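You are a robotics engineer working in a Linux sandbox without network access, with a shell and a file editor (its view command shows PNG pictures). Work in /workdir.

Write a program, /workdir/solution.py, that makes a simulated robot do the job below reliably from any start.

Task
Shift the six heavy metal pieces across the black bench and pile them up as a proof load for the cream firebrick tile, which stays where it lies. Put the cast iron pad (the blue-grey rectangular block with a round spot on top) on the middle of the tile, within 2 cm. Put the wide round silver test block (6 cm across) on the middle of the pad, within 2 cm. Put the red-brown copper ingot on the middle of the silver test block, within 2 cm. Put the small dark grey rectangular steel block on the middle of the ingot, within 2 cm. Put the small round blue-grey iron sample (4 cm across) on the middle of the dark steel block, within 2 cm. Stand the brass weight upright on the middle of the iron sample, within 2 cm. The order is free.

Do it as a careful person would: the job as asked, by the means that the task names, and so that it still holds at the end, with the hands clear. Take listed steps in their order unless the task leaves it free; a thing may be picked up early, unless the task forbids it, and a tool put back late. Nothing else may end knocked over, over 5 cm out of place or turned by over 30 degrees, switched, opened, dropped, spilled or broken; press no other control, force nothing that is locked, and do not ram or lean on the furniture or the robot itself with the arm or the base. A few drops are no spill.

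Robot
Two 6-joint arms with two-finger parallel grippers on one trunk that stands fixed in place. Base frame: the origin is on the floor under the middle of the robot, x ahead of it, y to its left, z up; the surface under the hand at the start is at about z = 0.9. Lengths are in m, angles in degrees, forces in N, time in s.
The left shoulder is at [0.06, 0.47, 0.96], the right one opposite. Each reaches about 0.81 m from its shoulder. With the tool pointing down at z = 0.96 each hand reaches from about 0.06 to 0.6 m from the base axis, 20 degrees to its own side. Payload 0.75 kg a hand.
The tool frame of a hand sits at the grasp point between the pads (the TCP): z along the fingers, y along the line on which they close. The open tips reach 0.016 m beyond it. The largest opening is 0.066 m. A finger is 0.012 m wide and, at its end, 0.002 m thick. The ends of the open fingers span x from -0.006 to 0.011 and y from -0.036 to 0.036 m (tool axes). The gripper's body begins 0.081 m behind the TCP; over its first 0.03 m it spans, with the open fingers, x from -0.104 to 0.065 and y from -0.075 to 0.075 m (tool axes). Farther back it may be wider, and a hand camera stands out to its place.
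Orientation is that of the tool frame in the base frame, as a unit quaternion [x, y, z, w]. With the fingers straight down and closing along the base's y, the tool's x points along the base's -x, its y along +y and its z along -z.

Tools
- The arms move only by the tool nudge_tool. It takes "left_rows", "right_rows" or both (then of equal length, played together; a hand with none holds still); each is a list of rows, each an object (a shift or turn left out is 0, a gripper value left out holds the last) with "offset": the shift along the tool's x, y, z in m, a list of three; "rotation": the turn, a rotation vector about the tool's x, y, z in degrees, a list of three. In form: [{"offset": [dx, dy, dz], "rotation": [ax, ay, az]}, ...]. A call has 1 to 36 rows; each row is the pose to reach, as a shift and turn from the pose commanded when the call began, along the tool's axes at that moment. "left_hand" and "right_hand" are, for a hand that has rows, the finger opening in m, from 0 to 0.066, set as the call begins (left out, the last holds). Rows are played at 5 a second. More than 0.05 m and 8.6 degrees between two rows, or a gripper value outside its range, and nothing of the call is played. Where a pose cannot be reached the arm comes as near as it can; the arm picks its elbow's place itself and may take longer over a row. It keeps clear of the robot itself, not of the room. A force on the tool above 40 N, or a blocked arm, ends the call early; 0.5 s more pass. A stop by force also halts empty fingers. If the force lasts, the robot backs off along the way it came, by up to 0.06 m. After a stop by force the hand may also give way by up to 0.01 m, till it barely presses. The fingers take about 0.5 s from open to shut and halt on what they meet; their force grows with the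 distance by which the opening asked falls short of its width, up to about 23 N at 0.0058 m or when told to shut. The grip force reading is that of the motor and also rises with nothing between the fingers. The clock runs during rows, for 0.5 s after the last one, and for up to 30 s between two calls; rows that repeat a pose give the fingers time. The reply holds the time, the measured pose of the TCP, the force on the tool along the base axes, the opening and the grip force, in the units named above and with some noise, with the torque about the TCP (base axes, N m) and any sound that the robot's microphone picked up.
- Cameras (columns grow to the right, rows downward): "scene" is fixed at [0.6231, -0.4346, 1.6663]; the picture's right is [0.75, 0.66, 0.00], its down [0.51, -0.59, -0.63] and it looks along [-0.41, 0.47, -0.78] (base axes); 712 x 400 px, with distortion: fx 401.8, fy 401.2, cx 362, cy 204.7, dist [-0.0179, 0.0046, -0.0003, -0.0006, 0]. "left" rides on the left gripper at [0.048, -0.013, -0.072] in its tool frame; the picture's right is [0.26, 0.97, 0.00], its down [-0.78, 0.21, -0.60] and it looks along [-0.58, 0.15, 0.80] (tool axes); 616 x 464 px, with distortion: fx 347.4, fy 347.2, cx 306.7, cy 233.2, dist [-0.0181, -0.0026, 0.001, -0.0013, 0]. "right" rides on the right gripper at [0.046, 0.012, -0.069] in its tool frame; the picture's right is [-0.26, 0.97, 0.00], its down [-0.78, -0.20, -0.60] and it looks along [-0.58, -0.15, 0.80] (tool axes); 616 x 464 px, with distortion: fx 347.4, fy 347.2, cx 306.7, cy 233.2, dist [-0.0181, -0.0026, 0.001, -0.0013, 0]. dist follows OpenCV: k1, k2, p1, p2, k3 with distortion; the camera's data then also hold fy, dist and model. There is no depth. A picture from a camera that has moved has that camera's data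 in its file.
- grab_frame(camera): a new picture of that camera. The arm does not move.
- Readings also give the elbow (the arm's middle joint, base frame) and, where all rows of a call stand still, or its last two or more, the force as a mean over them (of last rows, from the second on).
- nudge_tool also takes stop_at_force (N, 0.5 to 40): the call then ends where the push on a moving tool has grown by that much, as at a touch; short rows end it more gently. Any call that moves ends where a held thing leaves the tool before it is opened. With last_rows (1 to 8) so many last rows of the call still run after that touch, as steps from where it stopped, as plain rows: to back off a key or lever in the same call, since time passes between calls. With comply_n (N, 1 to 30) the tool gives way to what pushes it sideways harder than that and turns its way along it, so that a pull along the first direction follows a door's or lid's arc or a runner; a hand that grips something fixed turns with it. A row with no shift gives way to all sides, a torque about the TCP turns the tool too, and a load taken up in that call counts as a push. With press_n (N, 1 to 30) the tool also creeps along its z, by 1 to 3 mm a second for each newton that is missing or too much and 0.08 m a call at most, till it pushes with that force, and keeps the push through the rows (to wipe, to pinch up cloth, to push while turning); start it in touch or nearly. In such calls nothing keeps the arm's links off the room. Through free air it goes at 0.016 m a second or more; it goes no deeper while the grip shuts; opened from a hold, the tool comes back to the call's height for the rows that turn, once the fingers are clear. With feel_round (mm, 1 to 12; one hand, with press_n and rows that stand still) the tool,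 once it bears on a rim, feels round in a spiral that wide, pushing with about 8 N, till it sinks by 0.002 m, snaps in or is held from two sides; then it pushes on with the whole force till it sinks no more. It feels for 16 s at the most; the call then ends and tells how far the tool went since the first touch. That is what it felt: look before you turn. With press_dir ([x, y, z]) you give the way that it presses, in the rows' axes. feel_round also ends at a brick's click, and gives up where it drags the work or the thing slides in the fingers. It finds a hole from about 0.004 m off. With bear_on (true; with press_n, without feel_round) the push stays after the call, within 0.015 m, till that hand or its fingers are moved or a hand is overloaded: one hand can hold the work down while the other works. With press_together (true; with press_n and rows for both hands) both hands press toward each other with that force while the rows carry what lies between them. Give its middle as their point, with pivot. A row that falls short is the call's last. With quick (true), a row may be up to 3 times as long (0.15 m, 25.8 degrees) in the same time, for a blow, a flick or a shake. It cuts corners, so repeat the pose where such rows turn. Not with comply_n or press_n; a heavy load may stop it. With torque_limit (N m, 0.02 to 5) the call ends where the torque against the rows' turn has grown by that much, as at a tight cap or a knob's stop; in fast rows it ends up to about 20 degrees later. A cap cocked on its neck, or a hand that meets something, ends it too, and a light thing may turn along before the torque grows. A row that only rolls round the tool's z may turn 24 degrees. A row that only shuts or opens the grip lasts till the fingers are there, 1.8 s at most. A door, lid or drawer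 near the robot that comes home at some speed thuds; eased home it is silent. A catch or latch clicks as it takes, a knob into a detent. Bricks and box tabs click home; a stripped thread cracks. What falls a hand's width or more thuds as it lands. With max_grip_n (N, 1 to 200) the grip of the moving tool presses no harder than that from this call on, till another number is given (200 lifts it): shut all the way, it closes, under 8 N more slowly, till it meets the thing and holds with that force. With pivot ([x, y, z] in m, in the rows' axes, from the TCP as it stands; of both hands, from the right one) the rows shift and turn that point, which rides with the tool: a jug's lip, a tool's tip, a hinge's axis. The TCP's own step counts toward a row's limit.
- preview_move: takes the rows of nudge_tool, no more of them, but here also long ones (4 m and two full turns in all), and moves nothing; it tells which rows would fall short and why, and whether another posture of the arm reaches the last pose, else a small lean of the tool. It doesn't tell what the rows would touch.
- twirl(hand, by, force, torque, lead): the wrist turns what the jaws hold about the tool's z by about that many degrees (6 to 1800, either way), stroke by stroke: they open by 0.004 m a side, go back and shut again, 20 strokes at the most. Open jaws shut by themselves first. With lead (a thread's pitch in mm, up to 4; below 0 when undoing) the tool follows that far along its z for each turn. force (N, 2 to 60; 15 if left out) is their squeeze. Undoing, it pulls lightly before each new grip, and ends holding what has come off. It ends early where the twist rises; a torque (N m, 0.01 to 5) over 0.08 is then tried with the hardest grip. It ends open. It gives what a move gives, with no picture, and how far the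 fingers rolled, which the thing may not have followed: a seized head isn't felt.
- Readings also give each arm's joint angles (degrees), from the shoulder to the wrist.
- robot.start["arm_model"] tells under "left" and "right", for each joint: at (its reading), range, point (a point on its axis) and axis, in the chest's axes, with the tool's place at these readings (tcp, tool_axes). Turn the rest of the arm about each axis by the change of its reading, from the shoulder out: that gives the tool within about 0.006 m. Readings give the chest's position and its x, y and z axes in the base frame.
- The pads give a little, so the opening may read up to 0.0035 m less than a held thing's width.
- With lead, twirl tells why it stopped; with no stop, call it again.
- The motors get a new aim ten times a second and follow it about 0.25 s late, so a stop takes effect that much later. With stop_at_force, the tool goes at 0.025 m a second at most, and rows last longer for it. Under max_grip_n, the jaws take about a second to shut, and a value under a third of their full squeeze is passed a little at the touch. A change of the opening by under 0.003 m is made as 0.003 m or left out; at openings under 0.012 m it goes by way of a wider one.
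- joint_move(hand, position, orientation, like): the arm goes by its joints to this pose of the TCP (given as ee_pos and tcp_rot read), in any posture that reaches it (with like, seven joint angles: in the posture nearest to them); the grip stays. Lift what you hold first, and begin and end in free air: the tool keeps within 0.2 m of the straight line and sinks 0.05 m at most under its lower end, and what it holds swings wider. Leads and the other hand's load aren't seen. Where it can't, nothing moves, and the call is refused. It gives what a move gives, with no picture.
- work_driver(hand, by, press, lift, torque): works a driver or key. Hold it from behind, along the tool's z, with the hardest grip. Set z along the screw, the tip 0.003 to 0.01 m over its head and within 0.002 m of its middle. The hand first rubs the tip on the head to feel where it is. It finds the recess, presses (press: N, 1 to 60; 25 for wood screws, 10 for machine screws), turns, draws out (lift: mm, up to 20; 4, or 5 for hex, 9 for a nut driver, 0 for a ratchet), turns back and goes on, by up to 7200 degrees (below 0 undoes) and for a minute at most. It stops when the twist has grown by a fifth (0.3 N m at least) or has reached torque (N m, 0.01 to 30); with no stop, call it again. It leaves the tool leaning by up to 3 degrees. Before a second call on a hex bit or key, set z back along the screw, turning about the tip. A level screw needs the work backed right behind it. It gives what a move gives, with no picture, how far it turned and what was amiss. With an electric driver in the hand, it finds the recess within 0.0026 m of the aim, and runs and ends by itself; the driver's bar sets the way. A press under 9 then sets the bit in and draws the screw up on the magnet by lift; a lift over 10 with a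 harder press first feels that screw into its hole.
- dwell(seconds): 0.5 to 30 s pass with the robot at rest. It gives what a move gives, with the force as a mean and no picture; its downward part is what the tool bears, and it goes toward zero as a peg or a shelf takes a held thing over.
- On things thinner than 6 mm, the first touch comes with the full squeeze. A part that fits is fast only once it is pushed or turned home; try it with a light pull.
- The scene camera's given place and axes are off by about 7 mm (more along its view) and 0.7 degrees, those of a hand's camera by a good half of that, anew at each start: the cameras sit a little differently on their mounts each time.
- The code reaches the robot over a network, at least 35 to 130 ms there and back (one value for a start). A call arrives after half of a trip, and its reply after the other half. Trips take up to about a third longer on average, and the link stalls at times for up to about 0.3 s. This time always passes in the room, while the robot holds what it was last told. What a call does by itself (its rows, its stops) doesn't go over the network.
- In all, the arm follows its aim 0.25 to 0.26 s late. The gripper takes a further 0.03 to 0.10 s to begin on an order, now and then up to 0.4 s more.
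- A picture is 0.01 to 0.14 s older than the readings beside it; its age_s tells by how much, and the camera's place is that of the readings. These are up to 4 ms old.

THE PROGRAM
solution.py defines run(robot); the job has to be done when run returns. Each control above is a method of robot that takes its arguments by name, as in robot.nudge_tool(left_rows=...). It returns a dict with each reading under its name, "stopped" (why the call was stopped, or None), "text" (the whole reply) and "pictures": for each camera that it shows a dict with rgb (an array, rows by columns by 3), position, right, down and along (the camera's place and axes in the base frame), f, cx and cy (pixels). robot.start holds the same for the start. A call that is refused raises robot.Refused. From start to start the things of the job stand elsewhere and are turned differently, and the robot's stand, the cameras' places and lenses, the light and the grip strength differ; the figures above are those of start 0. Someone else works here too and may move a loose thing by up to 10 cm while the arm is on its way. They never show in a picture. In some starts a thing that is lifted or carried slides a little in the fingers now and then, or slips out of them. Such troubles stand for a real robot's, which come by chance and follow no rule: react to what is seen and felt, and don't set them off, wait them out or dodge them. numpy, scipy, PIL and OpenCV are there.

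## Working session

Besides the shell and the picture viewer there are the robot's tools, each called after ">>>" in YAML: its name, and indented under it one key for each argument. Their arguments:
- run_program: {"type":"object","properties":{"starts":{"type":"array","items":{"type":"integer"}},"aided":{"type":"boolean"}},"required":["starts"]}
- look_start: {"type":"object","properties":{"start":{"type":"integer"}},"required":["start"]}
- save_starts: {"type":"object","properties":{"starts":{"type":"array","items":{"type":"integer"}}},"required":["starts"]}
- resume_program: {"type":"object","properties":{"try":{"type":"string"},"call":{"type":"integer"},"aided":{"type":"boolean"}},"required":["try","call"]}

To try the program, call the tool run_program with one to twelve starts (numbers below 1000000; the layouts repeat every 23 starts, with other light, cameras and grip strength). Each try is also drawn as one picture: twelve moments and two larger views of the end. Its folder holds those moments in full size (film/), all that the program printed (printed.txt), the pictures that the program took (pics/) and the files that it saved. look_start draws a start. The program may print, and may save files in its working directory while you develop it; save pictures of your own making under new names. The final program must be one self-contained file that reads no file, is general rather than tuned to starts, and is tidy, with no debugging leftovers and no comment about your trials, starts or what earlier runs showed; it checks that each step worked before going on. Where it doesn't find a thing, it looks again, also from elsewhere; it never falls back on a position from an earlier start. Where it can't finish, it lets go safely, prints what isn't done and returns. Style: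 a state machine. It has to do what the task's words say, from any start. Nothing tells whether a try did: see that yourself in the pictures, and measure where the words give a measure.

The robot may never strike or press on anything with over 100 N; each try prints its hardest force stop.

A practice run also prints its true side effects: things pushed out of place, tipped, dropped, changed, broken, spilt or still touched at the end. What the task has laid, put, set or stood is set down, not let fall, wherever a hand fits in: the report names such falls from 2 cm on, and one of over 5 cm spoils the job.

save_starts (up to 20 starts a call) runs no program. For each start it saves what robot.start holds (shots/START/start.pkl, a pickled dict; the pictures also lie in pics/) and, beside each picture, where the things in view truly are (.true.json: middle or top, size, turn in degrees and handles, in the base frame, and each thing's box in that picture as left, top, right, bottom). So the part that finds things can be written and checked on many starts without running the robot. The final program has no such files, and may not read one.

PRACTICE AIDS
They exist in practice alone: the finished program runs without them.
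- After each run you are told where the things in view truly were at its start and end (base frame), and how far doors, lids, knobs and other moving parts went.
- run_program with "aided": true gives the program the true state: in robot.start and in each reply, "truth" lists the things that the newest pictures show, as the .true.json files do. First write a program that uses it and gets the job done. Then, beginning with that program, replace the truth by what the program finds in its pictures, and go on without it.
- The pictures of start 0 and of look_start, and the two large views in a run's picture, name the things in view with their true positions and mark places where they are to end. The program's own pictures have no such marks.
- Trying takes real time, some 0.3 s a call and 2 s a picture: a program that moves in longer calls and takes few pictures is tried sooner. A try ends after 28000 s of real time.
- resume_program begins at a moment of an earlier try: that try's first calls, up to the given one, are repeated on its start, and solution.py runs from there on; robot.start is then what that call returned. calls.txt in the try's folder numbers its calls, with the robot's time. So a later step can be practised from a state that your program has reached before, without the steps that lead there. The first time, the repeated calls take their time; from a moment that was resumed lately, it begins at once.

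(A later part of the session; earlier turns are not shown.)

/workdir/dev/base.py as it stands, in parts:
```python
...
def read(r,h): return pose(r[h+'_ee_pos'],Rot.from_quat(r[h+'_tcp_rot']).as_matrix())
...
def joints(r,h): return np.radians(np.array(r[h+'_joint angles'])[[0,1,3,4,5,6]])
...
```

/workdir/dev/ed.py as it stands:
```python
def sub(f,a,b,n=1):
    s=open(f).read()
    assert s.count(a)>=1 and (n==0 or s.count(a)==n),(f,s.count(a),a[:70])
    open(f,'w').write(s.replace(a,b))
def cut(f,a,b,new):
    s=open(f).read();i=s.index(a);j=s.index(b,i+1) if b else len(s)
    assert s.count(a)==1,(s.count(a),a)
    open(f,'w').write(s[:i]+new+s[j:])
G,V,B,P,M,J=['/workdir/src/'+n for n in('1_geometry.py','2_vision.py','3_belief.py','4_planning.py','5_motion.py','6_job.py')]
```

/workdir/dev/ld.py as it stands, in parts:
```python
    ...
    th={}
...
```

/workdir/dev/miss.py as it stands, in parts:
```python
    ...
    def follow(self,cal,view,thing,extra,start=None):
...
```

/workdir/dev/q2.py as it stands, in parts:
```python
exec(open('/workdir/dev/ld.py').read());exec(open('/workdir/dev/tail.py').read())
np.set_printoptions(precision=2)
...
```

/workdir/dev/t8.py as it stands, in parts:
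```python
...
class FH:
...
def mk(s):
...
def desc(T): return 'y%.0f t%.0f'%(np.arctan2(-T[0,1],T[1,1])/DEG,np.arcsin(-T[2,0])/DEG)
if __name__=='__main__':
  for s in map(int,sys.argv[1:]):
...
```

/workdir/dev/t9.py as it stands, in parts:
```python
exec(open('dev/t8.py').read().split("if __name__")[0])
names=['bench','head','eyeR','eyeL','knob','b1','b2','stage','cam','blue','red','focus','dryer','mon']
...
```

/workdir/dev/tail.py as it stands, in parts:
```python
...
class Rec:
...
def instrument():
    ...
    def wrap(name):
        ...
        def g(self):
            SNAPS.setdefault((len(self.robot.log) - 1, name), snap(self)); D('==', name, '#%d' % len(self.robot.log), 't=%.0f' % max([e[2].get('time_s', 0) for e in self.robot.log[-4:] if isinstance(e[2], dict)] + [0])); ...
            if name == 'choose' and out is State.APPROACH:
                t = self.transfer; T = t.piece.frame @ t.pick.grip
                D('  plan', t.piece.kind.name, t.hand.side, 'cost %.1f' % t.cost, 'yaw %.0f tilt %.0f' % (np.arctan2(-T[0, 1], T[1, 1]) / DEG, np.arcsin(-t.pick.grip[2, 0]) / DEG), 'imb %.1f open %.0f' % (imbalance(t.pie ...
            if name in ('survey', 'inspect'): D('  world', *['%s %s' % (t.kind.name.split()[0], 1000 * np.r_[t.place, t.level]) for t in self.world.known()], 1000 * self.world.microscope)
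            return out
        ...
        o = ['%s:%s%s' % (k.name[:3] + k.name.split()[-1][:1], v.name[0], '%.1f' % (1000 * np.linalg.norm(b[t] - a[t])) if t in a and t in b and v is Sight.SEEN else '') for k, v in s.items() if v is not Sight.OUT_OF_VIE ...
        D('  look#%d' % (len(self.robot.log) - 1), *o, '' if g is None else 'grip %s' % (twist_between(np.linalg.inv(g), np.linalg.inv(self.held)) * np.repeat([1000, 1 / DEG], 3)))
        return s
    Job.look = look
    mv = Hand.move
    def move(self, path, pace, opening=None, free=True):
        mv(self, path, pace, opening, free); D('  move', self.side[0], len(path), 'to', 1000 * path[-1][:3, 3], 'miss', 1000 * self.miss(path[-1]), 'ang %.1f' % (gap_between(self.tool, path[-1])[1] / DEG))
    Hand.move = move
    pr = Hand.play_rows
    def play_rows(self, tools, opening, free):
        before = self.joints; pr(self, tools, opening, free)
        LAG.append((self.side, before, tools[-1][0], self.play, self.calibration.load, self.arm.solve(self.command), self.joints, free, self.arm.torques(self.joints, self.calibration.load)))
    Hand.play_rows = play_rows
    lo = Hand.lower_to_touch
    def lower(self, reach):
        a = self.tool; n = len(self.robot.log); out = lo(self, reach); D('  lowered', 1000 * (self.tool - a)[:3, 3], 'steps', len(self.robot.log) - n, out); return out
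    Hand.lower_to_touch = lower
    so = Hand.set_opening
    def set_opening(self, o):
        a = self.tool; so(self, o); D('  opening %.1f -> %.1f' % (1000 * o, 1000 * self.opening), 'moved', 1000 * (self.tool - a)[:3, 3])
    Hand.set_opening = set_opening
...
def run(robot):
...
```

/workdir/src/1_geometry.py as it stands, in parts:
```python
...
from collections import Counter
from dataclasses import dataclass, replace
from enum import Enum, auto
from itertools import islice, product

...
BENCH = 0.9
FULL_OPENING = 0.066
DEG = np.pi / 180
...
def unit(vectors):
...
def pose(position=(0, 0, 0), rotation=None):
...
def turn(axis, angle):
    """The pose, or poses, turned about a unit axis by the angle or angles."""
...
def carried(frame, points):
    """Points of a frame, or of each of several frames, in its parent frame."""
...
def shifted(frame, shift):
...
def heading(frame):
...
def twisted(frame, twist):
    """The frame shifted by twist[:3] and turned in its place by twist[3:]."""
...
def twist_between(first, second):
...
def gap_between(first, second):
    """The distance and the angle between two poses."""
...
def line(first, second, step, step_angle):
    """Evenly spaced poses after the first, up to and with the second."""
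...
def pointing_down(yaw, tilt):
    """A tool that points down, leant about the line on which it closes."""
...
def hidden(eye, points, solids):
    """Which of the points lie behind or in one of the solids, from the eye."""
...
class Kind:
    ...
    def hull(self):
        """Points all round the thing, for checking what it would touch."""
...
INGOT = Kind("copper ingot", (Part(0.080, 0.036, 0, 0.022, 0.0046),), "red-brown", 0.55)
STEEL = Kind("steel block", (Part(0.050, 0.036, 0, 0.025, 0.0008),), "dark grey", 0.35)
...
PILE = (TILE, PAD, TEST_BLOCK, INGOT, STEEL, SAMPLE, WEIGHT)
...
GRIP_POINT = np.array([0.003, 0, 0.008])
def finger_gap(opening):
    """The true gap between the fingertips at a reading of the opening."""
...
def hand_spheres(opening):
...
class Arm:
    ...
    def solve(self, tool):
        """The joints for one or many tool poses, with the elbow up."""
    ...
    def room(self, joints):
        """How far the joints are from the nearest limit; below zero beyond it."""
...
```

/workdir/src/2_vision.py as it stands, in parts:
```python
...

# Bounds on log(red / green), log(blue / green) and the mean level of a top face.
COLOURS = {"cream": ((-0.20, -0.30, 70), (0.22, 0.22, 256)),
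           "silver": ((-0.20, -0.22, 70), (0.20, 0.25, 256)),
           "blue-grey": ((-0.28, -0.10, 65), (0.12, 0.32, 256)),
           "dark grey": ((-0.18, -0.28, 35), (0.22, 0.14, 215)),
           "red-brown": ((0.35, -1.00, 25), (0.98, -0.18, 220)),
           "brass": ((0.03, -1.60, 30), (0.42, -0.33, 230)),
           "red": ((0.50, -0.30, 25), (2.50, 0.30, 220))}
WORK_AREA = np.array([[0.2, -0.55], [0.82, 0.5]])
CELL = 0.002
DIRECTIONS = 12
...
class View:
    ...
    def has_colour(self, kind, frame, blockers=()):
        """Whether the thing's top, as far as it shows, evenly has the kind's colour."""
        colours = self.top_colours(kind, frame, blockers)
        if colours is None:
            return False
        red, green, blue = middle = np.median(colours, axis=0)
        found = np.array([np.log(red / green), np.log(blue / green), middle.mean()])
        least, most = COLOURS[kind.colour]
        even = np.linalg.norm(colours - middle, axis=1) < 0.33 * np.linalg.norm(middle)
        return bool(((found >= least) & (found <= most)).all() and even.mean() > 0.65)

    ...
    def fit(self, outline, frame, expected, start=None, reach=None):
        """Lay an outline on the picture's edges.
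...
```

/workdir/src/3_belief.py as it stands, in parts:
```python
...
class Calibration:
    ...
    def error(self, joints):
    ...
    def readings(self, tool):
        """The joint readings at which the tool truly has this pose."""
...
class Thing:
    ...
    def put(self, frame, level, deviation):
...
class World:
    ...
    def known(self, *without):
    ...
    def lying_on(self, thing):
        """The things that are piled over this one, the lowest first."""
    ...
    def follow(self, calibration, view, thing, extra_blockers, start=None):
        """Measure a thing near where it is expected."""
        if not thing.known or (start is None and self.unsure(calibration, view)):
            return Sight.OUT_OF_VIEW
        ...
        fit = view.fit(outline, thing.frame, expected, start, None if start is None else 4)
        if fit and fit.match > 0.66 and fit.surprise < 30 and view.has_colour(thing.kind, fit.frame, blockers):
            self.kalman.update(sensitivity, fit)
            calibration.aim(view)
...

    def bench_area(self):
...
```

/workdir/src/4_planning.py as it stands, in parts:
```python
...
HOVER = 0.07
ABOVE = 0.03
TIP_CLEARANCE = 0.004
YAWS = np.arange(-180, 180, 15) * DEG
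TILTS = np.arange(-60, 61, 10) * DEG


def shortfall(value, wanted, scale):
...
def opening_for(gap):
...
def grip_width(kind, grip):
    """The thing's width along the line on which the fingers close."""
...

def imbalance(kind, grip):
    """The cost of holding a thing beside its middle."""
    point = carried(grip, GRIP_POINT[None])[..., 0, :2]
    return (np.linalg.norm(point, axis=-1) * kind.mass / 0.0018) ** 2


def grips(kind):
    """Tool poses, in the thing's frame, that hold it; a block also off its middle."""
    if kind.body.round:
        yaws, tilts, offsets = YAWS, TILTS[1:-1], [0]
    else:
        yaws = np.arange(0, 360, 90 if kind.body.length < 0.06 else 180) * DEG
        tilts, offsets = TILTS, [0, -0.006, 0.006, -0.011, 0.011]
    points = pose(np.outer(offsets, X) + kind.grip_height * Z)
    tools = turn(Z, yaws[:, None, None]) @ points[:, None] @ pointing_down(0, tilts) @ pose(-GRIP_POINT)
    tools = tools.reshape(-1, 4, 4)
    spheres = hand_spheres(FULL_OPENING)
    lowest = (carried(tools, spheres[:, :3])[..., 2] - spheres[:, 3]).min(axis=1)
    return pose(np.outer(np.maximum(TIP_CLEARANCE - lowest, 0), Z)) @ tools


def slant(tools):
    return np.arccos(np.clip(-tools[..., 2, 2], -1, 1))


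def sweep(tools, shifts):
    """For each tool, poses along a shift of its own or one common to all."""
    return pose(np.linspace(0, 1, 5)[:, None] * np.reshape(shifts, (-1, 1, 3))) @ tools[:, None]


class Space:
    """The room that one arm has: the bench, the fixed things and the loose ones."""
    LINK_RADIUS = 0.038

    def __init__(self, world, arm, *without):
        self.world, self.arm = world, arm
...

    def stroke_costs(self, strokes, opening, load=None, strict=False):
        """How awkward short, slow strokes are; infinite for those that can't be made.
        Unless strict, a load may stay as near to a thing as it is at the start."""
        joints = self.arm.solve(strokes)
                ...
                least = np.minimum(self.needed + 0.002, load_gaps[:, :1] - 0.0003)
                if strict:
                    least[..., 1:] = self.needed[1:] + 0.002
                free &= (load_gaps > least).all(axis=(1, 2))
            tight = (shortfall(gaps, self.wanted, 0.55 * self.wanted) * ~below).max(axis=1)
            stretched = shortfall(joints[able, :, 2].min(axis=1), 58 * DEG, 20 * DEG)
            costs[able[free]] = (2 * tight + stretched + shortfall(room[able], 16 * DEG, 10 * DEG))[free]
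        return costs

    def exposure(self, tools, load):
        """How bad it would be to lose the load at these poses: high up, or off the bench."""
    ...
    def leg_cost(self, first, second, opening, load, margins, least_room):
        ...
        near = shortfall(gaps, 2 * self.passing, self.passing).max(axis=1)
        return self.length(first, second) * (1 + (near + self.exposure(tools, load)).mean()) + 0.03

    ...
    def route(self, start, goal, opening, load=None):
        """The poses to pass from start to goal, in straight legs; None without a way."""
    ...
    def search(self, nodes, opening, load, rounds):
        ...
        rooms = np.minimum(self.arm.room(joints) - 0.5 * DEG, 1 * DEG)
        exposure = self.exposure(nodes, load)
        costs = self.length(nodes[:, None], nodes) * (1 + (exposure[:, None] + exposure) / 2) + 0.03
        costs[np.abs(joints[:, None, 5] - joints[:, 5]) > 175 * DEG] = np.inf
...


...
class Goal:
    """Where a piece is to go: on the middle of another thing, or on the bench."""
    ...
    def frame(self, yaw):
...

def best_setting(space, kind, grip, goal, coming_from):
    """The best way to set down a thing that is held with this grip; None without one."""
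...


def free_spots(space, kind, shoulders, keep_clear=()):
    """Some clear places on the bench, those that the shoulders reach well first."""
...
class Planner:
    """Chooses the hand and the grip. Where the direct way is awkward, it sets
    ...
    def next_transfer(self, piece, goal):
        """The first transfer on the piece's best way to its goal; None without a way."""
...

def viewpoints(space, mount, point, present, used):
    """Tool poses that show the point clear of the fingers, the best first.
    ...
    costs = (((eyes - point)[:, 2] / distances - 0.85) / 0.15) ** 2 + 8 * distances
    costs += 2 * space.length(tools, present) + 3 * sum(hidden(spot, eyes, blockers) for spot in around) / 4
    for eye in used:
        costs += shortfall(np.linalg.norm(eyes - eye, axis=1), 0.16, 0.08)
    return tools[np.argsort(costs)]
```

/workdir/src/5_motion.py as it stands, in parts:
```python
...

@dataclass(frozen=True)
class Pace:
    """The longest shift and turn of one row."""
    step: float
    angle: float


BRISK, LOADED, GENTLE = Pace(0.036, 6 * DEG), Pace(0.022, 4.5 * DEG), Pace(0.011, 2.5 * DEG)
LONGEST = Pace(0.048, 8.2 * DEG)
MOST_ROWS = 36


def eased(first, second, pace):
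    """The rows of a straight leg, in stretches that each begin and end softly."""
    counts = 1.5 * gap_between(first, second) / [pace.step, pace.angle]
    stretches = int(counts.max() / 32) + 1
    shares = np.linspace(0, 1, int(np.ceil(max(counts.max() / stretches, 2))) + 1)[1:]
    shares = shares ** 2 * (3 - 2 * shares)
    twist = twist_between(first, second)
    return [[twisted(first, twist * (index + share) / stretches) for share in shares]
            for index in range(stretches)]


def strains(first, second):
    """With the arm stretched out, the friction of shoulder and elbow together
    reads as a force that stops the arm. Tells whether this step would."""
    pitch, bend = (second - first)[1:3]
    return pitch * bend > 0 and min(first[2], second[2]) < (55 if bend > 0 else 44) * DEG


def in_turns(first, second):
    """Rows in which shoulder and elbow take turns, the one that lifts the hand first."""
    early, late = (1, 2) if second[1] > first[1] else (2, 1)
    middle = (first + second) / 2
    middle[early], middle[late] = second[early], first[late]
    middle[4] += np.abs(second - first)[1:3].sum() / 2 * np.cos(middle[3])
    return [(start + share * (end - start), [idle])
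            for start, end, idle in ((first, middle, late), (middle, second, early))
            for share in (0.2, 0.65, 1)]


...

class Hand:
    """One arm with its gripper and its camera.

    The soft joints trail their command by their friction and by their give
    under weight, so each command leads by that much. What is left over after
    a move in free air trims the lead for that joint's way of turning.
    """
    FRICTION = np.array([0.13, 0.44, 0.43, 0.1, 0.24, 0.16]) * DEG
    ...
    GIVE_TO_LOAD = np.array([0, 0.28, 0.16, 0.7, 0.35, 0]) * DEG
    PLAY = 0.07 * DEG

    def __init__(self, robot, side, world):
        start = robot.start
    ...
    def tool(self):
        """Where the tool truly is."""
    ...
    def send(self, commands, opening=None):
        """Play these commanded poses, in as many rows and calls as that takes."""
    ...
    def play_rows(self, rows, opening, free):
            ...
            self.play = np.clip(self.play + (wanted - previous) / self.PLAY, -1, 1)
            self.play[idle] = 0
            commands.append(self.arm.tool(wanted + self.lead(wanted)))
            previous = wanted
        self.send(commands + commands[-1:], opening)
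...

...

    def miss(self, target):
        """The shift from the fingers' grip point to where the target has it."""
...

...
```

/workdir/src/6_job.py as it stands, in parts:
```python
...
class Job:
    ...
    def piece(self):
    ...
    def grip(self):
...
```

View /workdir/dev/m1.png

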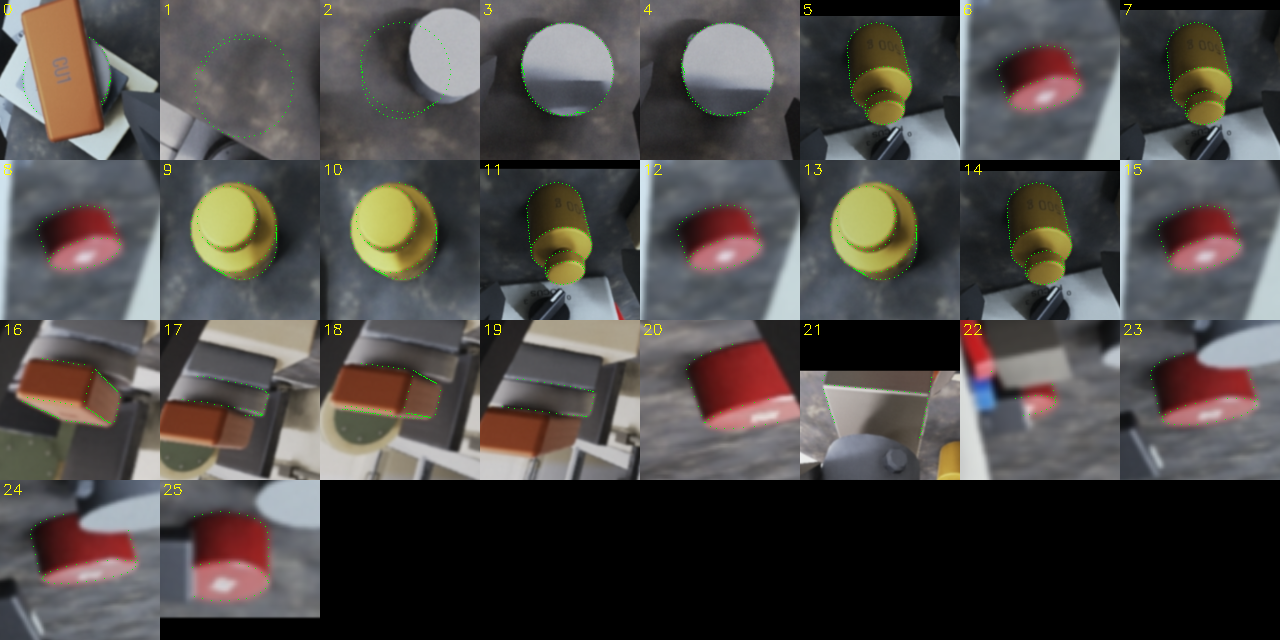

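```bash
cd /workdir && python - <<'E'
exec(open('dev/ed.py').read())
# vision
cut(V,'# Bounds on log(red','WORK_AREA =','''# Bounds on log(red / green), log(blue / green) and the mean level of a top
# face, and the share of it that must be evenly lit.
COLOURS = {"cream": ((-0.20, -0.30, 70), (0.22, 0.22, 256), 0.65),
           "silver": ((-0.20, -0.22, 70), (0.20, 0.25, 256), 0.65),
           "blue-grey": ((-0.28, -0.10, 65), (0.12, 0.32, 256), 0.65),
           "dark grey": ((-0.18, -0.28, 35), (0.22, 0.14, 215), 0.65),
           "red-brown": ((0.35, -1.00, 25), (0.98, -0.18, 220), 0.5),
           "brass": ((-0.08, -1.60, 30), (0.42, -0.33, 230), 0.25),
           "red": ((0.40, -0.30, 25), (2.50, 0.30, 220), 0.5)}
''')
sub(V,'least, most = COLOURS','least, most, evenness = COLOURS')
sub(V,'even.mean() > 0.65)','even.mean() > evenness)')
sub(B,'''        if fit and fit.match > 0.66 and fit.surprise < 30 and view.has_colour(thing.kind, fit.frame, blockers):
''','''        plain = fit and fit.both > 0.76 and fit.surprise < 12
        if plain or (fit and fit.match > 0.66 and fit.surprise < 30
                     and view.has_colour(thing.kind, fit.frame, blockers)):
''')
# motion
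cut(M,'BRISK, LOADED','class Hand:','''BRISK, LOADED, GENTLE = Pace(0.036, 6 * DEG), Pace(0.018, 4 * DEG), Pace(0.009, 2.5 * DEG)
LONGEST = Pace(0.048, 8.2 * DEG)
MOST_ROWS = 36
STRETCH_ROWS = 27


def eased(first, second, pace):
    """The rows of a straight leg, in stretches that each begin and end softly."""
    count = (1.5 * gap_between(first, second) / [pace.step, pace.angle]).max()
    stretches = int(count / STRETCH_ROWS) + 1
    shares = np.linspace(0, 1, int(np.ceil(max(count / stretches, 2))) + 1)[1:]
    shares = shares ** 2 * (3 - 2 * shares)
    twist = twist_between(first, second)
    return [[twisted(first, twist * (index + share) / stretches) for share in shares]
            for index in range(stretches)]


''')
sub(M,'''    under weight, so each command leads by that much. What is left over after
    a move in free air trims the lead for that joint's way of turning.
''','''    under weight, so each command leads by that much. The lead changes in small
    steps, as a jump would jerk the hand. What is left over after a move in
    free air trims the lead for that joint's way of turning.
''')
sub(M,'    PLAY = 0.07 * DEG\n','    PLAY = 0.07 * DEG\n    LEAD_STEP = 0.55 * DEG\n')
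cut(M,'    def play_rows(','    def miss(','''    def follow(self, postures, opening, free):
        """Take the joints through these readings."""
        before = previous = self.joints
        lead = self.arm.solve(self.command) - before
        commands = []
        for index, wanted in enumerate(postures):
            self.play = np.clip(self.play + (wanted - previous) / self.PLAY, -1, 1)
            needed, previous = self.lead(wanted), wanted
            at_rest = index in (0, len(postures) - 1)
            for _ in range(1 + at_rest * int(np.abs(needed - lead).max() / self.LEAD_STEP)):
                lead = lead + np.clip(needed - lead, -self.LEAD_STEP, self.LEAD_STEP)
                commands.append(self.arm.tool(wanted + lead))
        self.send(commands + commands[-1:], opening)
        if free:
            driven = (np.abs(self.play) == 1) & (np.abs(previous - before) > self.PLAY)
            way = (self.play > 0).astype(int), np.arange(6)
            self.trim[way] = np.clip(self.trim[way] + 0.6 * (previous - self.joints) * driven, -DEG, DEG)

    def move(self, path, pace, opening=None, free=True):
        """Go through the poses of a path in straight legs."""
        postures = []
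        for first, second in zip([self.tool, *path], path):
            for stretch in eased(first, second, pace):
                if postures and len(postures) + len(stretch) > STRETCH_ROWS:
                    self.follow(postures, opening, free)
                    postures = []
                postures += [self.calibration.readings(tool) for tool in stretch]
        self.follow(postures, opening, free)

''')
s=open('dev/tail.py').read()
s=s.replace("pr = Hand.play_rows","pr = Hand.follow").replace("Hand.play_rows = play_rows","Hand.follow = play_rows").replace("tools[-1][0]","tools[-1]")
open('dev/tail.py','w').write(s)
E
cat > dev/prof.py <<'E'
exec(open('dev/t8.py').read().split("if __name__")[0])
import cProfile,pstats
st,w,arms=mk(3);pl=Planner(w,[FH(h,a) for h,a in arms.items()])
for sup,k in zip(PILE[:3],PILE[1:4]): w.things[k].put(Goal(w.things[sup]).frame(0),w.things[sup].top,.001)
pl.AWKWARD=0
cProfile.run('pl.next_transfer(w.things[STEEL],Goal(w.things[INGOT]))','/tmp/p');pstats.Stats('/tmp/p').sort_stats('cumtime').print_stats(16)
E
python dev/prof.py | cut -c1-140 | tail -24
```

```text
         3955288 function calls (3955286 primitive calls) in 7.685 seconds

   Ordered by: cumulative time
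   List reduced from 187 to 16 due to restriction <16>

   ncalls  tottime  percall  cumtime  percall filename:lineno(function)
        1    0.000    0.000    7.685    7.685 {built-in method builtins.exec}
        1    0.000    0.000    7.685    7.685 <string>:1(<module>)
        1    0.000    0.000    7.685    7.685 /workdir/src/4_planning.py:374(next_transfer)
       12    0.009    0.001    7.665    0.639 /workdir/src/4_planning.py:350(best)
     2251    0.138    0.000    6.811    0.003 /workdir/src/4_planning.py:94(stroke_costs)
     1811    0.047    0.000    5.690    0.003 /workdir/src/4_planning.py:84(arm_gaps)
      808    0.025    0.000    5.487    0.007 /workdir/src/4_planning.py:250(picks)
     4759    2.605    0.001    4.154    0.001 /workdir/src/4_planning.py:76(gaps)
        2    0.000    0.000    2.829    1.414 /workdir/src/4_planning.py:368(to_bench)
      766    0.016    0.000    2.097    0.003 /workdir/src/4_planning.py:279(best_setting)
      784    0.012    0.000    1.509    0.002 /workdir/src/4_planning.py:232(best_lift)
   132920    1.402    0.000    1.402    0.000 {method 'reduce' of 'numpy.ufunc' objects}
    20868    0.360    0.000    1.279    0.000 /workdir/src/1_geometry.py:44(turn)
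     4400    0.276    0.000    0.969    0.000 /workdir/src/1_geometry.py:341(solve)
     1811    0.020    0.000    0.965    0.001 /workdir/src/1_geometry.py:378(link_spheres)
```

```bash
cd /workdir && python - <<'E'
exec(open('dev/ed.py').read())
cut(P,'def imbalance(','def sweep(','''def imbalance(kind, grip):
    """The cost of holding a thing beside its middle."""
    point = carried(grip, GRIP_POINT[None])[..., 0, :2]
    return (np.linalg.norm(point, axis=-1) * kind.mass / 0.0018) ** 2


def lean(grip):
    """The cost of a leaning grip, from which a thing that slips would tumble."""
    return (np.arccos(np.clip(-grip[..., 2, 2], -1, 1)) / (22 * DEG)) ** 2


def stretch(joints):
    """The cost of an outstretched arm, whose friction reads as a force that stops it."""
    return shortfall(joints[..., 2], 64 * DEG, 7 * DEG)


def grips(kind):
    """Tool poses, in the thing's frame, that hold it; a block also off its middle."""
    body = kind.body
    if body.round:
        choices = product(YAWS, [0], TILTS[1:-1])
    else:
        choices = [(yaw + half_turn, offset, tilt)
                   for yaw, width, span in ((0, body.width, body.length), (np.pi / 2, body.length, body.width))
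                   for offset in OFFSETS if width < 0.06 and abs(offset) < span / 2 - 0.006
                   for half_turn, tilt in product((0, np.pi), TILTS)]
    yaws, offsets, tilts = np.array(list(choices)).T
    points = pose(np.outer(offsets, X) + kind.grip_height * Z)
    tools = turn(Z, yaws) @ points @ pointing_down(0, tilts) @ pose(-GRIP_POINT)
    spheres = hand_spheres(FULL_OPENING)
    lowest = (carried(tools, spheres[:, :3])[..., 2] - spheres[:, 3]).min(axis=1)
    return pose(np.outer(np.maximum(TIP_CLEARANCE - lowest, 0), Z)) @ tools


''')
sub(P,'TILTS = np.arange(-60, 61, 10) * DEG\n','TILTS = np.arange(-60, 61, 10) * DEG\nOFFSETS = (0, -0.006, 0.006, -0.011, 0.011, -0.018, 0.018)\n')
sub(P,'''            stretched = shortfall(joints[able, :, 2].min(axis=1), 58 * DEG, 20 * DEG)
''','''            stretched = stretch(joints[able]).max(axis=1)
''')
sub(P,'''    def stroke_costs(self, strokes, opening, load=None, strict=False):
        """How awkward short, slow strokes are; infinite for those that can't be made.
        Unless strict, a load may stay as near to a thing as it is at the start."""''','''    def stroke_costs(self, strokes, opening, load=None):
        """How awkward short, slow strokes are; infinite for those that can't be made.
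        A load may stay as near to a thing as it is at the start."""''')
sub(P,'''                if strict:
                    least[..., 1:] = self.needed[1:] + 0.002
''','')
sub(P,'''        return self.length(first, second) * (1 + (near + self.exposure(tools, load)).mean()) + 0.03''','''        unease = near + self.exposure(tools, load) + stretch(joints)
        return self.length(first, second) * (1 + unease.mean()) + 0.03''')
sub(P,'''        exposure = self.exposure(nodes, load)
        costs = self.length(nodes[:, None], nodes) * (1 + (exposure[:, None] + exposure) / 2) + 0.03''','''        unease = self.exposure(nodes, load) + stretch(joints) / 2
        costs = self.length(nodes[:, None], nodes) * (1 + (unease[:, None] + unease) / 2) + 0.03''')
cut(P,'@dataclass\nclass Pick:','def best_setting(','''@dataclass
class Pick:
    """A way to grip a thing. The hand comes from the hover and goes on by the stroke."""
    grip: np.ndarray
    opening: float
    hover: np.ndarray
    cost: float
    stroke: np.ndarray = None


@dataclass
class Setting:
    """A way to set a held thing down, and the shift on which the hand leaves it."""
    yaw: float
    retreat: np.ndarray
    cost: float


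def picks(space, kind, frame, lifted):
    """The best ways to grip a thing that lies at this frame, the best first."""
    local = grips(kind)
    local = local[space.arm.room(space.arm.solve(frame @ local)) > 2 * DEG]
    tools = frame @ local
    widths = np.array([grip_width(kind, grip) for grip in local])
    radial = unit((tools[:, :3, 3] - space.arm.shoulder) * [1, 1, 0])
    unsteady = 1 + 2 * (tools[:, :3, 1] * radial).sum(1) ** 2
    costs = np.full(len(tools), np.inf)
    openings, ways = np.zeros(len(tools)), np.zeros((len(tools), 3))
    for width in set(widths):
        these = np.flatnonzero(widths == width)
        for opening in sorted({opening_for(width + 2 * side) for side in (0.009, 0.006, 0.004)}):
            narrow = shortfall((finger_gap(opening) - width) / 2, 0.009, 0.005) * unsteady[these]
            for upward in (0, 0.5, 1):
                way = unit(upward * Z - (1 - upward) * tools[these, :3, 2])
                cost = space.stroke_costs(sweep(tools[these], HOVER * way), opening)
                cost += narrow + upward ** 2 * lean(local[these])
                better = cost < costs[these]
                costs[these[better]], openings[these[better]], ways[these[better]] = (
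                    cost[better], opening, way[better])
    costs += (lean(local) + imbalance(kind, local)) * (1 if lifted else 0.15)
    return [Pick(local[index], openings[index], HOVER * ways[index], costs[index])
            for index in np.argsort(costs)[:min(50, np.isfinite(costs).sum())]]


def loaded_costs(space, kind, frame, grip, shifts):
    """How awkward it is to shift a gripped thing from its frame in each of these ways."""
    load = carried(np.linalg.inv(grip), kind.hull())
    strokes = sweep(np.array([frame @ grip] * len(shifts)), shifts)
    return space.stroke_costs(strokes, opening_for(grip_width(kind, grip)), load)


def lifts(space, kind, frame):
    """The ways to take up a thing that lies at this frame, the best first."""
    result = []
    for pick in picks(space, kind, frame, True):
        rises = ABOVE * np.array([Z, pick.hover / pick.hover[2]])
        costs = loaded_costs(space, kind, frame, pick.grip, rises) / 4 + [0, 0.2]
        if costs.min() < np.inf:
            result.append(replace(pick, cost=pick.cost + costs.min(), stroke=rises[costs.argmin()]))
    return sorted(result, key=lambda pick: pick.cost)


''')
cut(P,'@dataclass\nclass Transfer:','def viewpoints(','''@dataclass
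class Transfer:
    """One piece's way from where it lies to a goal."""
    hand: object
    piece: Thing
    pick: Pick
    goal: Goal
    setting: Setting
    cost: float

    @property
    def dragged(self):
        return self.pick.stroke[2] == 0

    @property
    def end(self):
        return self.goal.frame(self.setting.yaw)


class Planner:
    """Chooses the hand and the grip. Where the direct way is awkward, it sets the
    piece down on the bench in between, drags it free, or clears a neighbour away."""
    AWKWARD, VERY_AWKWARD = 2.5, 6.0
    EXTRA_TRANSFER = 1.2
    DRAGS = np.array([length * turn(Z, angle * DEG)[:3, 0]
                      for length in (0.022, 0.042) for angle in (90, 135, 180, 225, 270)])

    def __init__(self, world, hands):
        self.world, self.hands = world, hands
        self.failures = []

    def note_failure(self, transfer):
        self.failures.append((transfer.hand, transfer.piece.frame @ transfer.pick.grip))

    def surcharge(self, hand, tool):
        """The cost of fetching a parked hand, and of a grip like one that has failed."""
        return 0.4 * hand.parked + 2 * sum(other is hand and (gap_between(tool, failed) < [0.015, 12 * DEG]).all()
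                                           for other, failed in self.failures)

    def best(self, piece, frame, goals, cleared=None):
        """For each goal that it can be carried to, the piece's best transfer."""
        kind, result = piece.kind, {}
        for hand in self.hands:
            space = Space(self.world, hand.arm, piece, cleared)
            for pick, (index, goal) in product(lifts(space, kind, frame), enumerate(goals)):
                cost = pick.cost + self.surcharge(hand, frame @ pick.grip)
                if goal.support:
                    cost += imbalance(kind, pick.grip)
                if index in result and cost >= result[index].cost:
                    continue
                setting = best_setting(space, kind, pick.grip, goal, frame @ pick.grip)
                if setting and (index not in result or cost + setting.cost < result[index].cost):
                    result[index] = Transfer(hand, piece, pick, goal, setting, cost + setting.cost)
        return list(result.values())

    def spots(self, piece, *keep_clear):
        shoulders = [hand.arm.shoulder for hand in self.hands]
        space = Space(self.world, self.hands[0].arm, piece)
        return [Goal(spot=spot) for spot in free_spots(space, piece.kind, shoulders, keep_clear)]

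    def drags(self, piece):
        """For each way that it can be pulled along the bench, the piece's best transfer."""
        kind, frame, result = piece.kind, piece.frame, {}
        spots = piece.place + self.DRAGS[:, :2]
        on_bench = (spots > self.world.bench_area()[0] + kind.body.length / 2 + 0.008).all(axis=1)
        for hand in self.hands:
            space = Space(self.world, hand.arm, piece)
            for pick in picks(space, kind, frame, False)[:15]:
                tool = frame @ pick.grip
                costs = (loaded_costs(space, kind, frame, pick.grip, self.DRAGS) / 4
                         + space.stroke_costs(sweep(pose(self.DRAGS) @ tool, pick.hover), pick.opening) / 2
                         + pick.cost + self.surcharge(hand, tool))
                for index in np.flatnonzero(on_bench & (costs < np.inf)):
                    if index not in result or costs[index] < result[index].cost:
                        result[index] = Transfer(hand, piece, replace(pick, stroke=self.DRAGS[index]),
                                                 Goal(spot=spots[index]), Setting(heading(frame), pick.hover, 0),
                                                 costs[index])
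        return list(result.values())

    def next_transfer(self, piece, goal):
        """The first transfer on the piece's best way to its goal; None without a way."""
        finishes = {}

        def finish(frame):
            key = frame.round(3).tobytes()
            if key not in finishes:
                finishes[key] = min((last.cost for last in self.best(piece, frame, [goal])), default=np.inf)
            return finishes[key] + self.EXTRA_TRANSFER

        def ways(frame, cleared=None):
            """The whole cost and the first transfer of each way from this frame."""
            found = [(first.cost, first) for first in self.best(piece, frame, [goal], cleared)]
            if least(found) > self.AWKWARD:
                for first in self.best(piece, frame, self.spots(piece), cleared):
                    if first.cost + self.EXTRA_TRANSFER < least(found):
                        found.append((first.cost + finish(first.end), first))
            return found

        def least(found):
            return min((cost for cost, _ in found), default=np.inf)

        options = ways(piece.frame)
        if least(options) > self.VERY_AWKWARD and piece.level == BENCH:
            for first in sorted(self.drags(piece), key=lambda drag: drag.cost):
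                if first.cost + self.EXTRA_TRANSFER < least(options) - 1:
                    options.append((first.cost + self.EXTRA_TRANSFER + least(ways(first.end)), first))
            for other in self.world.known(piece):
                if (other.kind in PILE[1:] and other.level == BENCH and not self.world.lying_on(other)
                        and np.linalg.norm(other.place - piece.place) < 0.11):
                    rest = self.EXTRA_TRANSFER + least(ways(piece.frame, other))
                    if rest < least(options):
                        options += [(first.cost + rest, first)
                                    for first in self.best(other, other.frame, self.spots(other, piece.place))]
        return min(options, key=lambda option: option[0])[1] if least(options) < np.inf else None


''')
sub(P,'''    costs += 2 * space.length(tools, present) + 3 * sum(hidden(spot, eyes, blockers) for spot in around) / 4
''','''    costs += 2 * space.length(tools, present) + 3 * sum(hidden(spot, eyes, blockers) for spot in around) / 4
    costs += stretch(space.arm.solve(tools))
''')
sub(G,'from dataclasses import dataclass','from dataclasses import dataclass, replace')
sub(G,'from itertools import islice, product','from itertools import product')
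s=open('dev/t8.py').read()
i=s.index("if __name__")
s=s[:i]+'''def slant(g): return np.arccos(np.clip(-g[2,2],-1,1))
if __name__=='__main__':
  for s in map(int,sys.argv[1:]):
    st,w,arms=mk(s);o='%2d'%s;t0=time.time();pl=Planner(w,[FH(h,a) for h,a in arms.items()])
    for sup,k in zip(PILE,PILE[1:]):
        t=w.things[k];goal=Goal(w.things[sup])
        for it in range(5):
            tr=pl.next_transfer(t,goal) if t.known else None
            if tr is None: o+=' | %s NONE'%k.name;t.put(goal.frame(0),goal.support.top,.001);break
            p=tr.pick;kk=tr.piece.kind;sp=Space(w,tr.hand.arm);rest=pose((.235,1.06*tr.hand.arm.shoulder[1],1.15))@pointing_down(0,0)
            T=tr.piece.frame@p.grip
            r1=sp.route(rest,shifted(T,p.hover),p.opening)
            r2=tr.dragged or Space(w,tr.hand.arm,tr.piece).route(shifted(T,p.stroke),shifted(tr.end@p.grip,.04*Z),opening_for(grip_width(kk,p.grip)),carried(np.linalg.inv(p.grip),kk.hull()))
            o+=(' | ' if it==0 else ' ')+'%s %s %.1f'%(kk.name.split()[-1][:3] if kk is not STEEL else 'ste',tr.hand.side[0],tr.cost)
            if slant(p.grip)>15*DEG: o+=' t%.0f'%(slant(p.grip)/DEG)
            if imbalance(kk,p.grip)>.5: o+=' i%.0f'%imbalance(kk,p.grip)
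            b=tr.hand.arm.solve(np.array([T,shifted(T,p.hover),tr.end@p.grip]))[:,2].min()/DEG
            if b<57: o+=' B%.0f'%b
            if r1 is None: o+=' NOROUTE1'
            if r2 is None: o+=' NOROUTE2'
            f=tr.end;tr.piece.put(f,f[2,3],.001)
            for h in pl.hands: h.parked=h is not tr.hand
            if tr.goal.support: break
            o+=' DRAG>' if tr.dragged else ' >'
    print(o,'%.0fs'%(time.time()-t0),flush=True)
'''
open('dev/t8.py','w').write(s)
E
export OMP_NUM_THREADS=1 OPENBLAS_NUM_THREADS=1; (timeout 560 python dev/t8.py 0 1 2 3 4 5 6 7 8 9 10 11 > /tmp/a.txt 2>&1 & timeout 560 python dev/t8.py 22 21 20 19 18 17 16 15 14 13 12 > /tmp/b.txt 2>&1; wait); cat /tmp/a.txt; tac /tmp/b.txt
```

```text
 0 | pad r 0.3 | blo r 3.2 t30 | ing r 1.8 t20 | ste l 5.5 t40 | sam l 0.2 > sam r 4.0 t40 | wei r 4.0 t40 11s
 1 | pad r 0.4 | blo r 2.3 t20 | ing r 0.5 | ste l 6.9 t50 | sam l 2.6 t30 > sam r 2.3 t30 | wei r 0.8 t20 31s
 2 | pad r 0.1 | blo r 4.5 t20 | ing r 0.2 | sam l 1.2 t20 > ste l 11.9 t60 | sam r 2.3 t30 | wei r 1.1 t20 33s
 3 | pad r 0.1 | blo r 2.8 t20 | ing r 0.3 | ste l 1.7 t20 > ste r 3.6 t20 | sam l 0.6 > sam r 2.3 t30 | wei r 0.9 t20 26s
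 4 | pad r 0.5 | blo r 2.9 t20 | ing r 0.6 | ste l 6.7 t50 | sam l 0.4 > sam r 2.4 t30 | wei r 2.1 t30 19s
 5 | pad r 0.5 | blo r 6.6 t30 DRAG> blo r 3.4 t30 | ing r 1.9 t30 | ste l 1.3 t20 > ste r 6.3 t30 | sam l 2.7 t30 > sam r 2.4 t30 | wei r 3.4 t40 22s
 6 | pad r 0.3 | blo r 5.8 t20 B56 | ing r 1.8 t20 | ste l 3.2 t20 > ste r 5.1 t30 | sam l 1.2 t20 > sam r 2.4 t30 | wei r 3.3 t40 23s
 7 | pad r 0.6 | blo l 8.2 t40 | ing r 1.7 t60 DRAG> ing r 2.0 t30 | ste l 5.9 t40 | sam l 0.2 > sam r 3.7 t40 | wei r 2.1 t30 20s
 8 | pad r 0.1 | blo r 1.7 | ing r 0.0 | ste l 2.4 t30 > ste r 1.3 t20 | sam l 5.0 t40 DRAG> sam l 0.8 t20 > sam r 1.2 t20 | wei r 0.2 24s
 9 | pad r 0.3 | blo r 2.6 t20 | ing r 0.2 | ste l 0.7 > ste r 2.8 t20 B57 | sam l 0.6 > sam r 2.3 t30 | wei r 1.9 t30 12s
10 | pad r 1.3 t20 | blo r 2.7 t20 | ing r 4.4 t40 | ste r 2.0 t60 i5 DRAG> ste r 4.0 t40 | sam l 1.2 t20 > sam r 2.9 t30 | wei r 2.8 t30 24s
11 | pad r 1.2 t60 DRAG> pad r 0.4 | blo r 2.3 t20 | ing r 0.3 | ste l 5.8 t60 i12 DRAG> ste l 4.3 t30 > ste r 3.8 t20 | sam l 1.2 t20 > sam r 2.4 t30 | wei r 4.4 t40 30s
12 | pad r 2.0 t30 | blo l 8.5 t30 | ing r 4.0 t40 | ste l 7.9 t30 i5 DRAG> ste l 2.7 t30 | sam l 2.4 t30 | wei r 16.7 t50 B43 18s
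13 | pad r 1.0 t20 | blo l 6.1 t30 | ing r 2.1 t20 | ste l 2.0 t30 i5 DRAG> ste l 3.7 t30 | sam l 3.9 t40 | wei r 3.7 t40 25s
14 | pad r 1.1 t60 DRAG> pad r 0.3 | blo l 5.2 t30 | ing r 1.2 t20 | ste l 6.8 t40 | sam l 3.9 t40 | wei r 3.7 t40 19s
15 | pad r 0.6 | blo r 4.5 t30 | ing r 1.1 t20 | ste l 8.9 t50 | sam l 1.0 t20 > sam r 3.4 t30 | wei r 3.3 t40 13s
16 | pad r 2.9 t20 | blo l 5.9 t50 DRAG> blo l 3.6 t30 | ing r 1.5 t20 | ste l 1.9 t30 i1 DRAG> ste l 3.4 t30 | sam l 0.2 > sam l 3.5 t40 | wei r 4.0 t40 26s
17 | pad r 1.0 | blo r 9.4 t30 | ing r 0.8 t20 | ste r 5.1 t60 i5 DRAG> ste r 3.7 t40 | sam l 2.3 t30 > sam r 3.3 t30 | wei r 1.9 t30 38s
18 | pad r 1.2 t60 DRAG> pad r 0.2 | blo r 1.7 | ing r 0.0 | ste l 1.3 t20 > ste r 2.2 t20 | sam l 0.8 > sam r 1.7 t20 | wei r 2.6 t30 12s
19 | pad r 0.3 | blo r 4.7 t20 | ing r 0.3 | ste l 1.3 t30 i1 DRAG> ste r 4.0 t40 | sam l 1.5 t20 > sam r 2.6 t30 | wei r 1.1 t20 27s
20 | pad r 2.2 t20 | blo l 11.6 t50 | ing r 20.2 t60 B42 | ste l 0.7 > ste l 6.1 t50 | sam l 6.4 t50 | wei r 9.7 t50 B54 36s
21 | pad r 2.9 t30 | blo r 4.6 t30 | ing r 4.3 t60 B53 DRAG> ing r 3.5 t40 | ste l 16.0 t60 B56 | sam l 2.3 t30 DRAG> sam l 1.0 t20 > sam r 4.0 t40 | wei r 6.8 t50 B57 54s
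22 | pad r 1.1 t20 | blo l 6.2 t50 DRAG> blo r 6.4 t40 | ing r 1.9 t30 | ste r 12.7 t50 i12 B56 DRAG> ste r 7.9 t50 | sam l 1.4 t20 > sam r 5.6 t50 | wei r 4.6 t40 40s
```

```bash
cd /workdir && python - <<'E'
exec(open('dev/ed.py').read())
cut(M,'def eased(','class Hand:','''def eased(first, second, pace):
    """The shares of a leg at which its rows lie, in stretches that each begin and end softly."""
    count = (1.5 * gap_between(first, second) / [pace.step, pace.angle]).max()
    stretches = int(count / STRETCH_ROWS) + 1
    shares = np.linspace(0, 1, int(np.ceil(max(count / stretches, 2))) + 1)[1:]
    return [(index + shares ** 2 * (3 - 2 * shares)) / stretches for index in range(stretches)]


def strains(postures):
    """With the arm stretched out, the friction of shoulder and elbow together
    reads as a force that stops the arm. Tells for each step whether it would."""
    pitch, bend = np.diff(postures[:, 1:3], axis=0).T
    return (pitch * bend > 0) & (postures[:-1, 2] < np.where(bend > 0, 54, 47) * DEG)


''')
cut(M,'    def follow(','        before = previous','''    def follow(self, postures, idle, opening, free):
        """Take the joints through these readings. Idle joints are relieved of their lead."""
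''')
sub(M,'''            needed, previous = self.lead(wanted), wanted
''','''            self.play[idle] = 0
            needed, previous = self.lead(wanted), wanted
''')
cut(M,'    def move(','    def miss(','''    def straight(self, first, second, pace):
        """The stages (postures, idle joints) of a straight leg."""
        twist = twist_between(first, second)
        for shares in eased(first, second, pace):
            yield [self.calibration.readings(twisted(first, share * twist)) for share in shares], []

    def in_turns(self, first, second, pace):
        """The stages of a short leg on which shoulder and elbow take turns,
        the one that lifts the hand first."""
        first, second = self.calibration.readings(first), self.calibration.readings(second)
        early, late = (1, 2) if second[1] > first[1] else (2, 1)
        middle = (first + second) / 2
        middle[early], middle[late] = second[early], first[late]
        middle[4] += np.abs(second - first)[1:3].sum() / 2 * np.cos(middle[3])
        for start, end, idle in ((first, middle, late), (middle, second, early)):
            for shares in eased(self.arm.tool(start), self.arm.tool(end), pace):
                yield start + np.outer(shares, end - start), [idle]

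    def stages(self, first, second, pace):
        tools = np.r_[[first], line(first, second, 0.002, 0.5 * DEG)]
        postures = self.arm.solve(tools) - self.calibration.error(self.joints)
        start = 0
        for strained, steps in groupby(strains(postures)):
            end = start + len(list(steps))
            if strained:
                turns = int(abs(postures[end, 2] - postures[start, 2]) / (3.5 * DEG)) + 1
                corners = tools[np.unique(np.linspace(start, end, turns + 1).round().astype(int))]
                for one, other in zip(corners, corners[1:]):
                    yield from self.in_turns(one, other, pace)
            else:
                yield from self.straight(tools[start], tools[end], pace)
            start = end

    def move(self, path, pace, opening=None, free=True):
        """Go through the poses of a path in straight legs."""
        for first, second in zip([self.tool, *path], path):
            for postures, idle in self.stages(first, second, pace):
                self.follow(postures, idle, opening, free)

''')
sub(G,'from itertools import product','from itertools import groupby, product')
sub(P,'shortfall(joints[..., 2], 64 * DEG, 7 * DEG)','shortfall(joints[..., 2], 60 * DEG, 6 * DEG)')
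sub(P,'/ (22 * DEG)) ** 2','/ (25 * DEG)) ** 2')
sub(P,'product(YAWS, [0], TILTS[1:-1])','product(YAWS, [0], TILTS)')
sub(P,'''    lowest = (carried(tools, spheres[:, :3])[..., 2] - spheres[:, 3]).min(axis=1)
    return pose(np.outer(np.maximum(TIP_CLEARANCE - lowest, 0), Z)) @ tools
''','''    clearances = np.where(spheres[:, 2] > -0.03, TIP_CLEARANCE, BODY_CLEARANCE)
    lowest = (carried(tools, spheres[:, :3])[..., 2] - spheres[:, 3] - clearances).min(axis=1)
    return pose(np.outer(np.maximum(-lowest, 0), Z)) @ tools


def shallowness(kind, grip):
    """The cost of a grip that had to be raised to keep the hand off the bench."""
    return shortfall(kind.grip_height - carried(grip, GRIP_POINT[None])[..., 0, 2], -0.002, 0.004)
''')
sub(P,'TIP_CLEARANCE = 0.004\n','TIP_CLEARANCE, BODY_CLEARANCE = 0.004, 0.009\n')
sub(P,'    costs += (lean(local) + imbalance(kind, local)) * (1 if lifted else 0.15)\n','    costs += shallowness(kind, local) + (lean(local) + imbalance(kind, local)) * (1 if lifted else 0.2)\n')
sub(P,'EXTRA_TRANSFER = 1.2','EXTRA_TRANSFER = 1.6')
sub(P,'AWKWARD, VERY_AWKWARD = 2.5, 6.0','AWKWARD, VERY_AWKWARD = 3.0, 5.5')
s=open('dev/tail.py').read()
s=s.replace("def play_rows(self, tools, opening, free):","def play_rows(self, tools, idle, opening, free):").replace("pr(self, tools, opening, free)","pr(self, tools, idle, opening, free)")
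s=s.replace("'lift', 1000 * np.array(t.pick.lift).ravel()","'stroke', 1000 * t.pick.stroke")
open('dev/tail.py','w').write(s)
E
export OMP_NUM_THREADS=1 OPENBLAS_NUM_THREADS=1; (timeout 560 python dev/t8.py 0 1 2 3 4 5 6 7 8 9 10 11 > /tmp/a.txt 2>&1 & timeout 560 python dev/t8.py 22 21 20 19 18 17 16 15 14 13 12 > /tmp/b.txt 2>&1; wait); cat /tmp/a.txt; tac /tmp/b.txt
```

```text
 0 | pad r 0.2 | blo r 2.8 t30 | ing r 0.8 t20 | ste l 4.4 t40 | sam l 0.2 > sam r 3.0 t40 | wei r 2.7 t40 8s
 1 | pad r 0.4 | blo r 2.1 t20 | ing r 0.2 | ste l 5.0 t50 | sam l 2.2 t30 > sam r 1.4 t20 | wei r 0.6 t20 9s
 2 | pad r 0.1 | blo r 4.2 t30 | ing r 0.1 | sam l 1.0 t20 > ste l 10.7 t50 | sam r 1.9 t30 | wei r 0.6 t20 30s
 3 | pad r 0.1 | blo r 2.6 t20 | ing r 0.2 | ste l 1.5 t20 > ste r 3.6 t40 | sam l 0.6 > sam r 1.2 t20 | wei r 0.6 t20 25s
 4 | pad r 0.4 | blo r 2.2 t20 | ing r 0.2 | ste l 5.0 t50 | sam l 0.3 > sam r 1.8 t30 | wei r 1.5 t30 10s
 5 | pad r 0.2 | blo r 10.8 t40 | ing r 1.4 t30 | ste l 1.1 t20 > ste r 5.8 t30 | sam l 2.3 t30 > sam r 1.8 t30 | wei r 2.6 t40 22s
 6 | pad r 0.2 | blo r 4.5 t20 B56 | ing r 0.8 t20 | ste l 3.0 t20 > ste r 4.4 t30 | sam l 1.0 t20 > sam r 1.8 t30 | wei r 2.6 t40 21s
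 7 | pad r 0.4 | blo l 7.3 t40 | ing r 4.7 t50 | ste l 4.3 t40 | sam l 0.2 > sam r 3.0 t40 | wei r 1.5 t30 13s
 8 | pad r 0.1 | blo r 1.6 | ing r 0.0 | ste l 1.9 t30 > ste r 1.1 t20 | sam l 5.0 t40 DRAG> sam r 2.8 t30 B56 | wei r 0.2 19s
 9 | pad r 0.2 | blo r 2.0 t20 | ing r 0.2 | ste l 4.8 t50 | sam l 0.2 > sam r 1.3 t20 | wei r 1.4 t30 9s
10 | pad r 1.1 | blo r 2.5 t20 | ing r 2.8 t40 | ste r 1.6 t50 i1 DRAG> ste r 3.1 t40 | sam l 1.0 t20 > sam r 2.1 t30 | wei r 2.1 t30 25s
11 | pad r 7.7 | blo r 2.1 t20 | ing r 0.2 | ste l 7.1 t30 i5 DRAG> ste l 4.4 t30 i1 > ste r 3.6 t20 | sam l 1.1 t20 > sam r 1.3 t20 | wei r 2.9 t40 31s
12 | pad r 1.6 t30 | blo l 7.9 t40 | ing r 3.0 t40 | ste l 8.1 t30 i5 DRAG> ste l 2.0 t30 | sam l 1.5 t30 | wei r 9.4 t60 B51 16s
13 | pad r 0.8 t20 | blo l 5.7 t30 | ing r 1.3 t20 | ste l 6.4 t30 | sam l 3.2 t30 | wei r 2.4 t30 22s
14 | pad r 8.1 i3 DRAG> pad r 0.2 | blo l 4.4 t30 | ing r 0.8 | ste l 6.3 t30 | sam l 3.1 t40 | wei r 3.0 t40 19s
15 | pad r 0.3 | blo r 4.0 t30 | ing r 0.6 t20 | ste l 6.2 t50 | sam l 0.8 t20 > sam r 2.2 t30 | wei r 2.6 t40 11s
16 | pad r 2.7 t20 | blo l 5.9 t40 DRAG> blo l 3.2 t30 | ing r 1.1 t20 | ste l 1.9 t30 i1 DRAG> ste l 2.5 t30 | sam l 0.2 > sam l 2.6 t40 | wei r 3.0 t40 19s
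17 | pad r 0.9 | blo r 9.0 t30 | ing r 0.3 | ste r 5.7 t50 i5 DRAG> ste r 2.8 t40 | sam l 1.9 t30 > sam r 2.1 t30 | wei r 1.4 t30 18s
18 | pad r 8.9 | blo r 1.6 | ing r 0.0 | ste l 0.7 > ste r 2.8 t20 | sam l 0.6 > sam r 1.3 t20 | wei r 1.8 t20 B56 11s
19 | pad r 0.1 | blo r 4.5 t20 | ing r 0.2 | ste l 1.4 t30 i1 DRAG> ste r 3.0 t40 | sam l 1.3 t20 > sam r 1.9 t30 | wei r 0.6 t20 23s
20 | pad r 1.8 t20 | blo l 10.0 t40 | ing r 21.3 t60 B42 | ste l 0.6 > ste l 5.0 t50 | sam l 4.6 t50 | wei r 6.3 t60 16s
21 | pad r 2.0 t20 | blo r 3.6 t30 | ing r 8.3 t50 B49 | ste l 6.1 t40 i1 > ste l 0.7 t40 DRAG> ste r 5.6 t50 | sam l 2.7 t30 DRAG> sam l 0.7 t20 > sam r 3.1 t40 | wei r 4.6 t50 B57 52s
22 | pad r 0.9 t20 | blo l 6.1 t40 DRAG> blo r 5.3 t30 | ing r 1.3 t20 | ste r 12.1 t50 i12 B56 DRAG> ste r 5.8 t50 | sam l 1.2 t20 > sam r 3.9 t40 B55 | wei r 3.1 t40 32s
```

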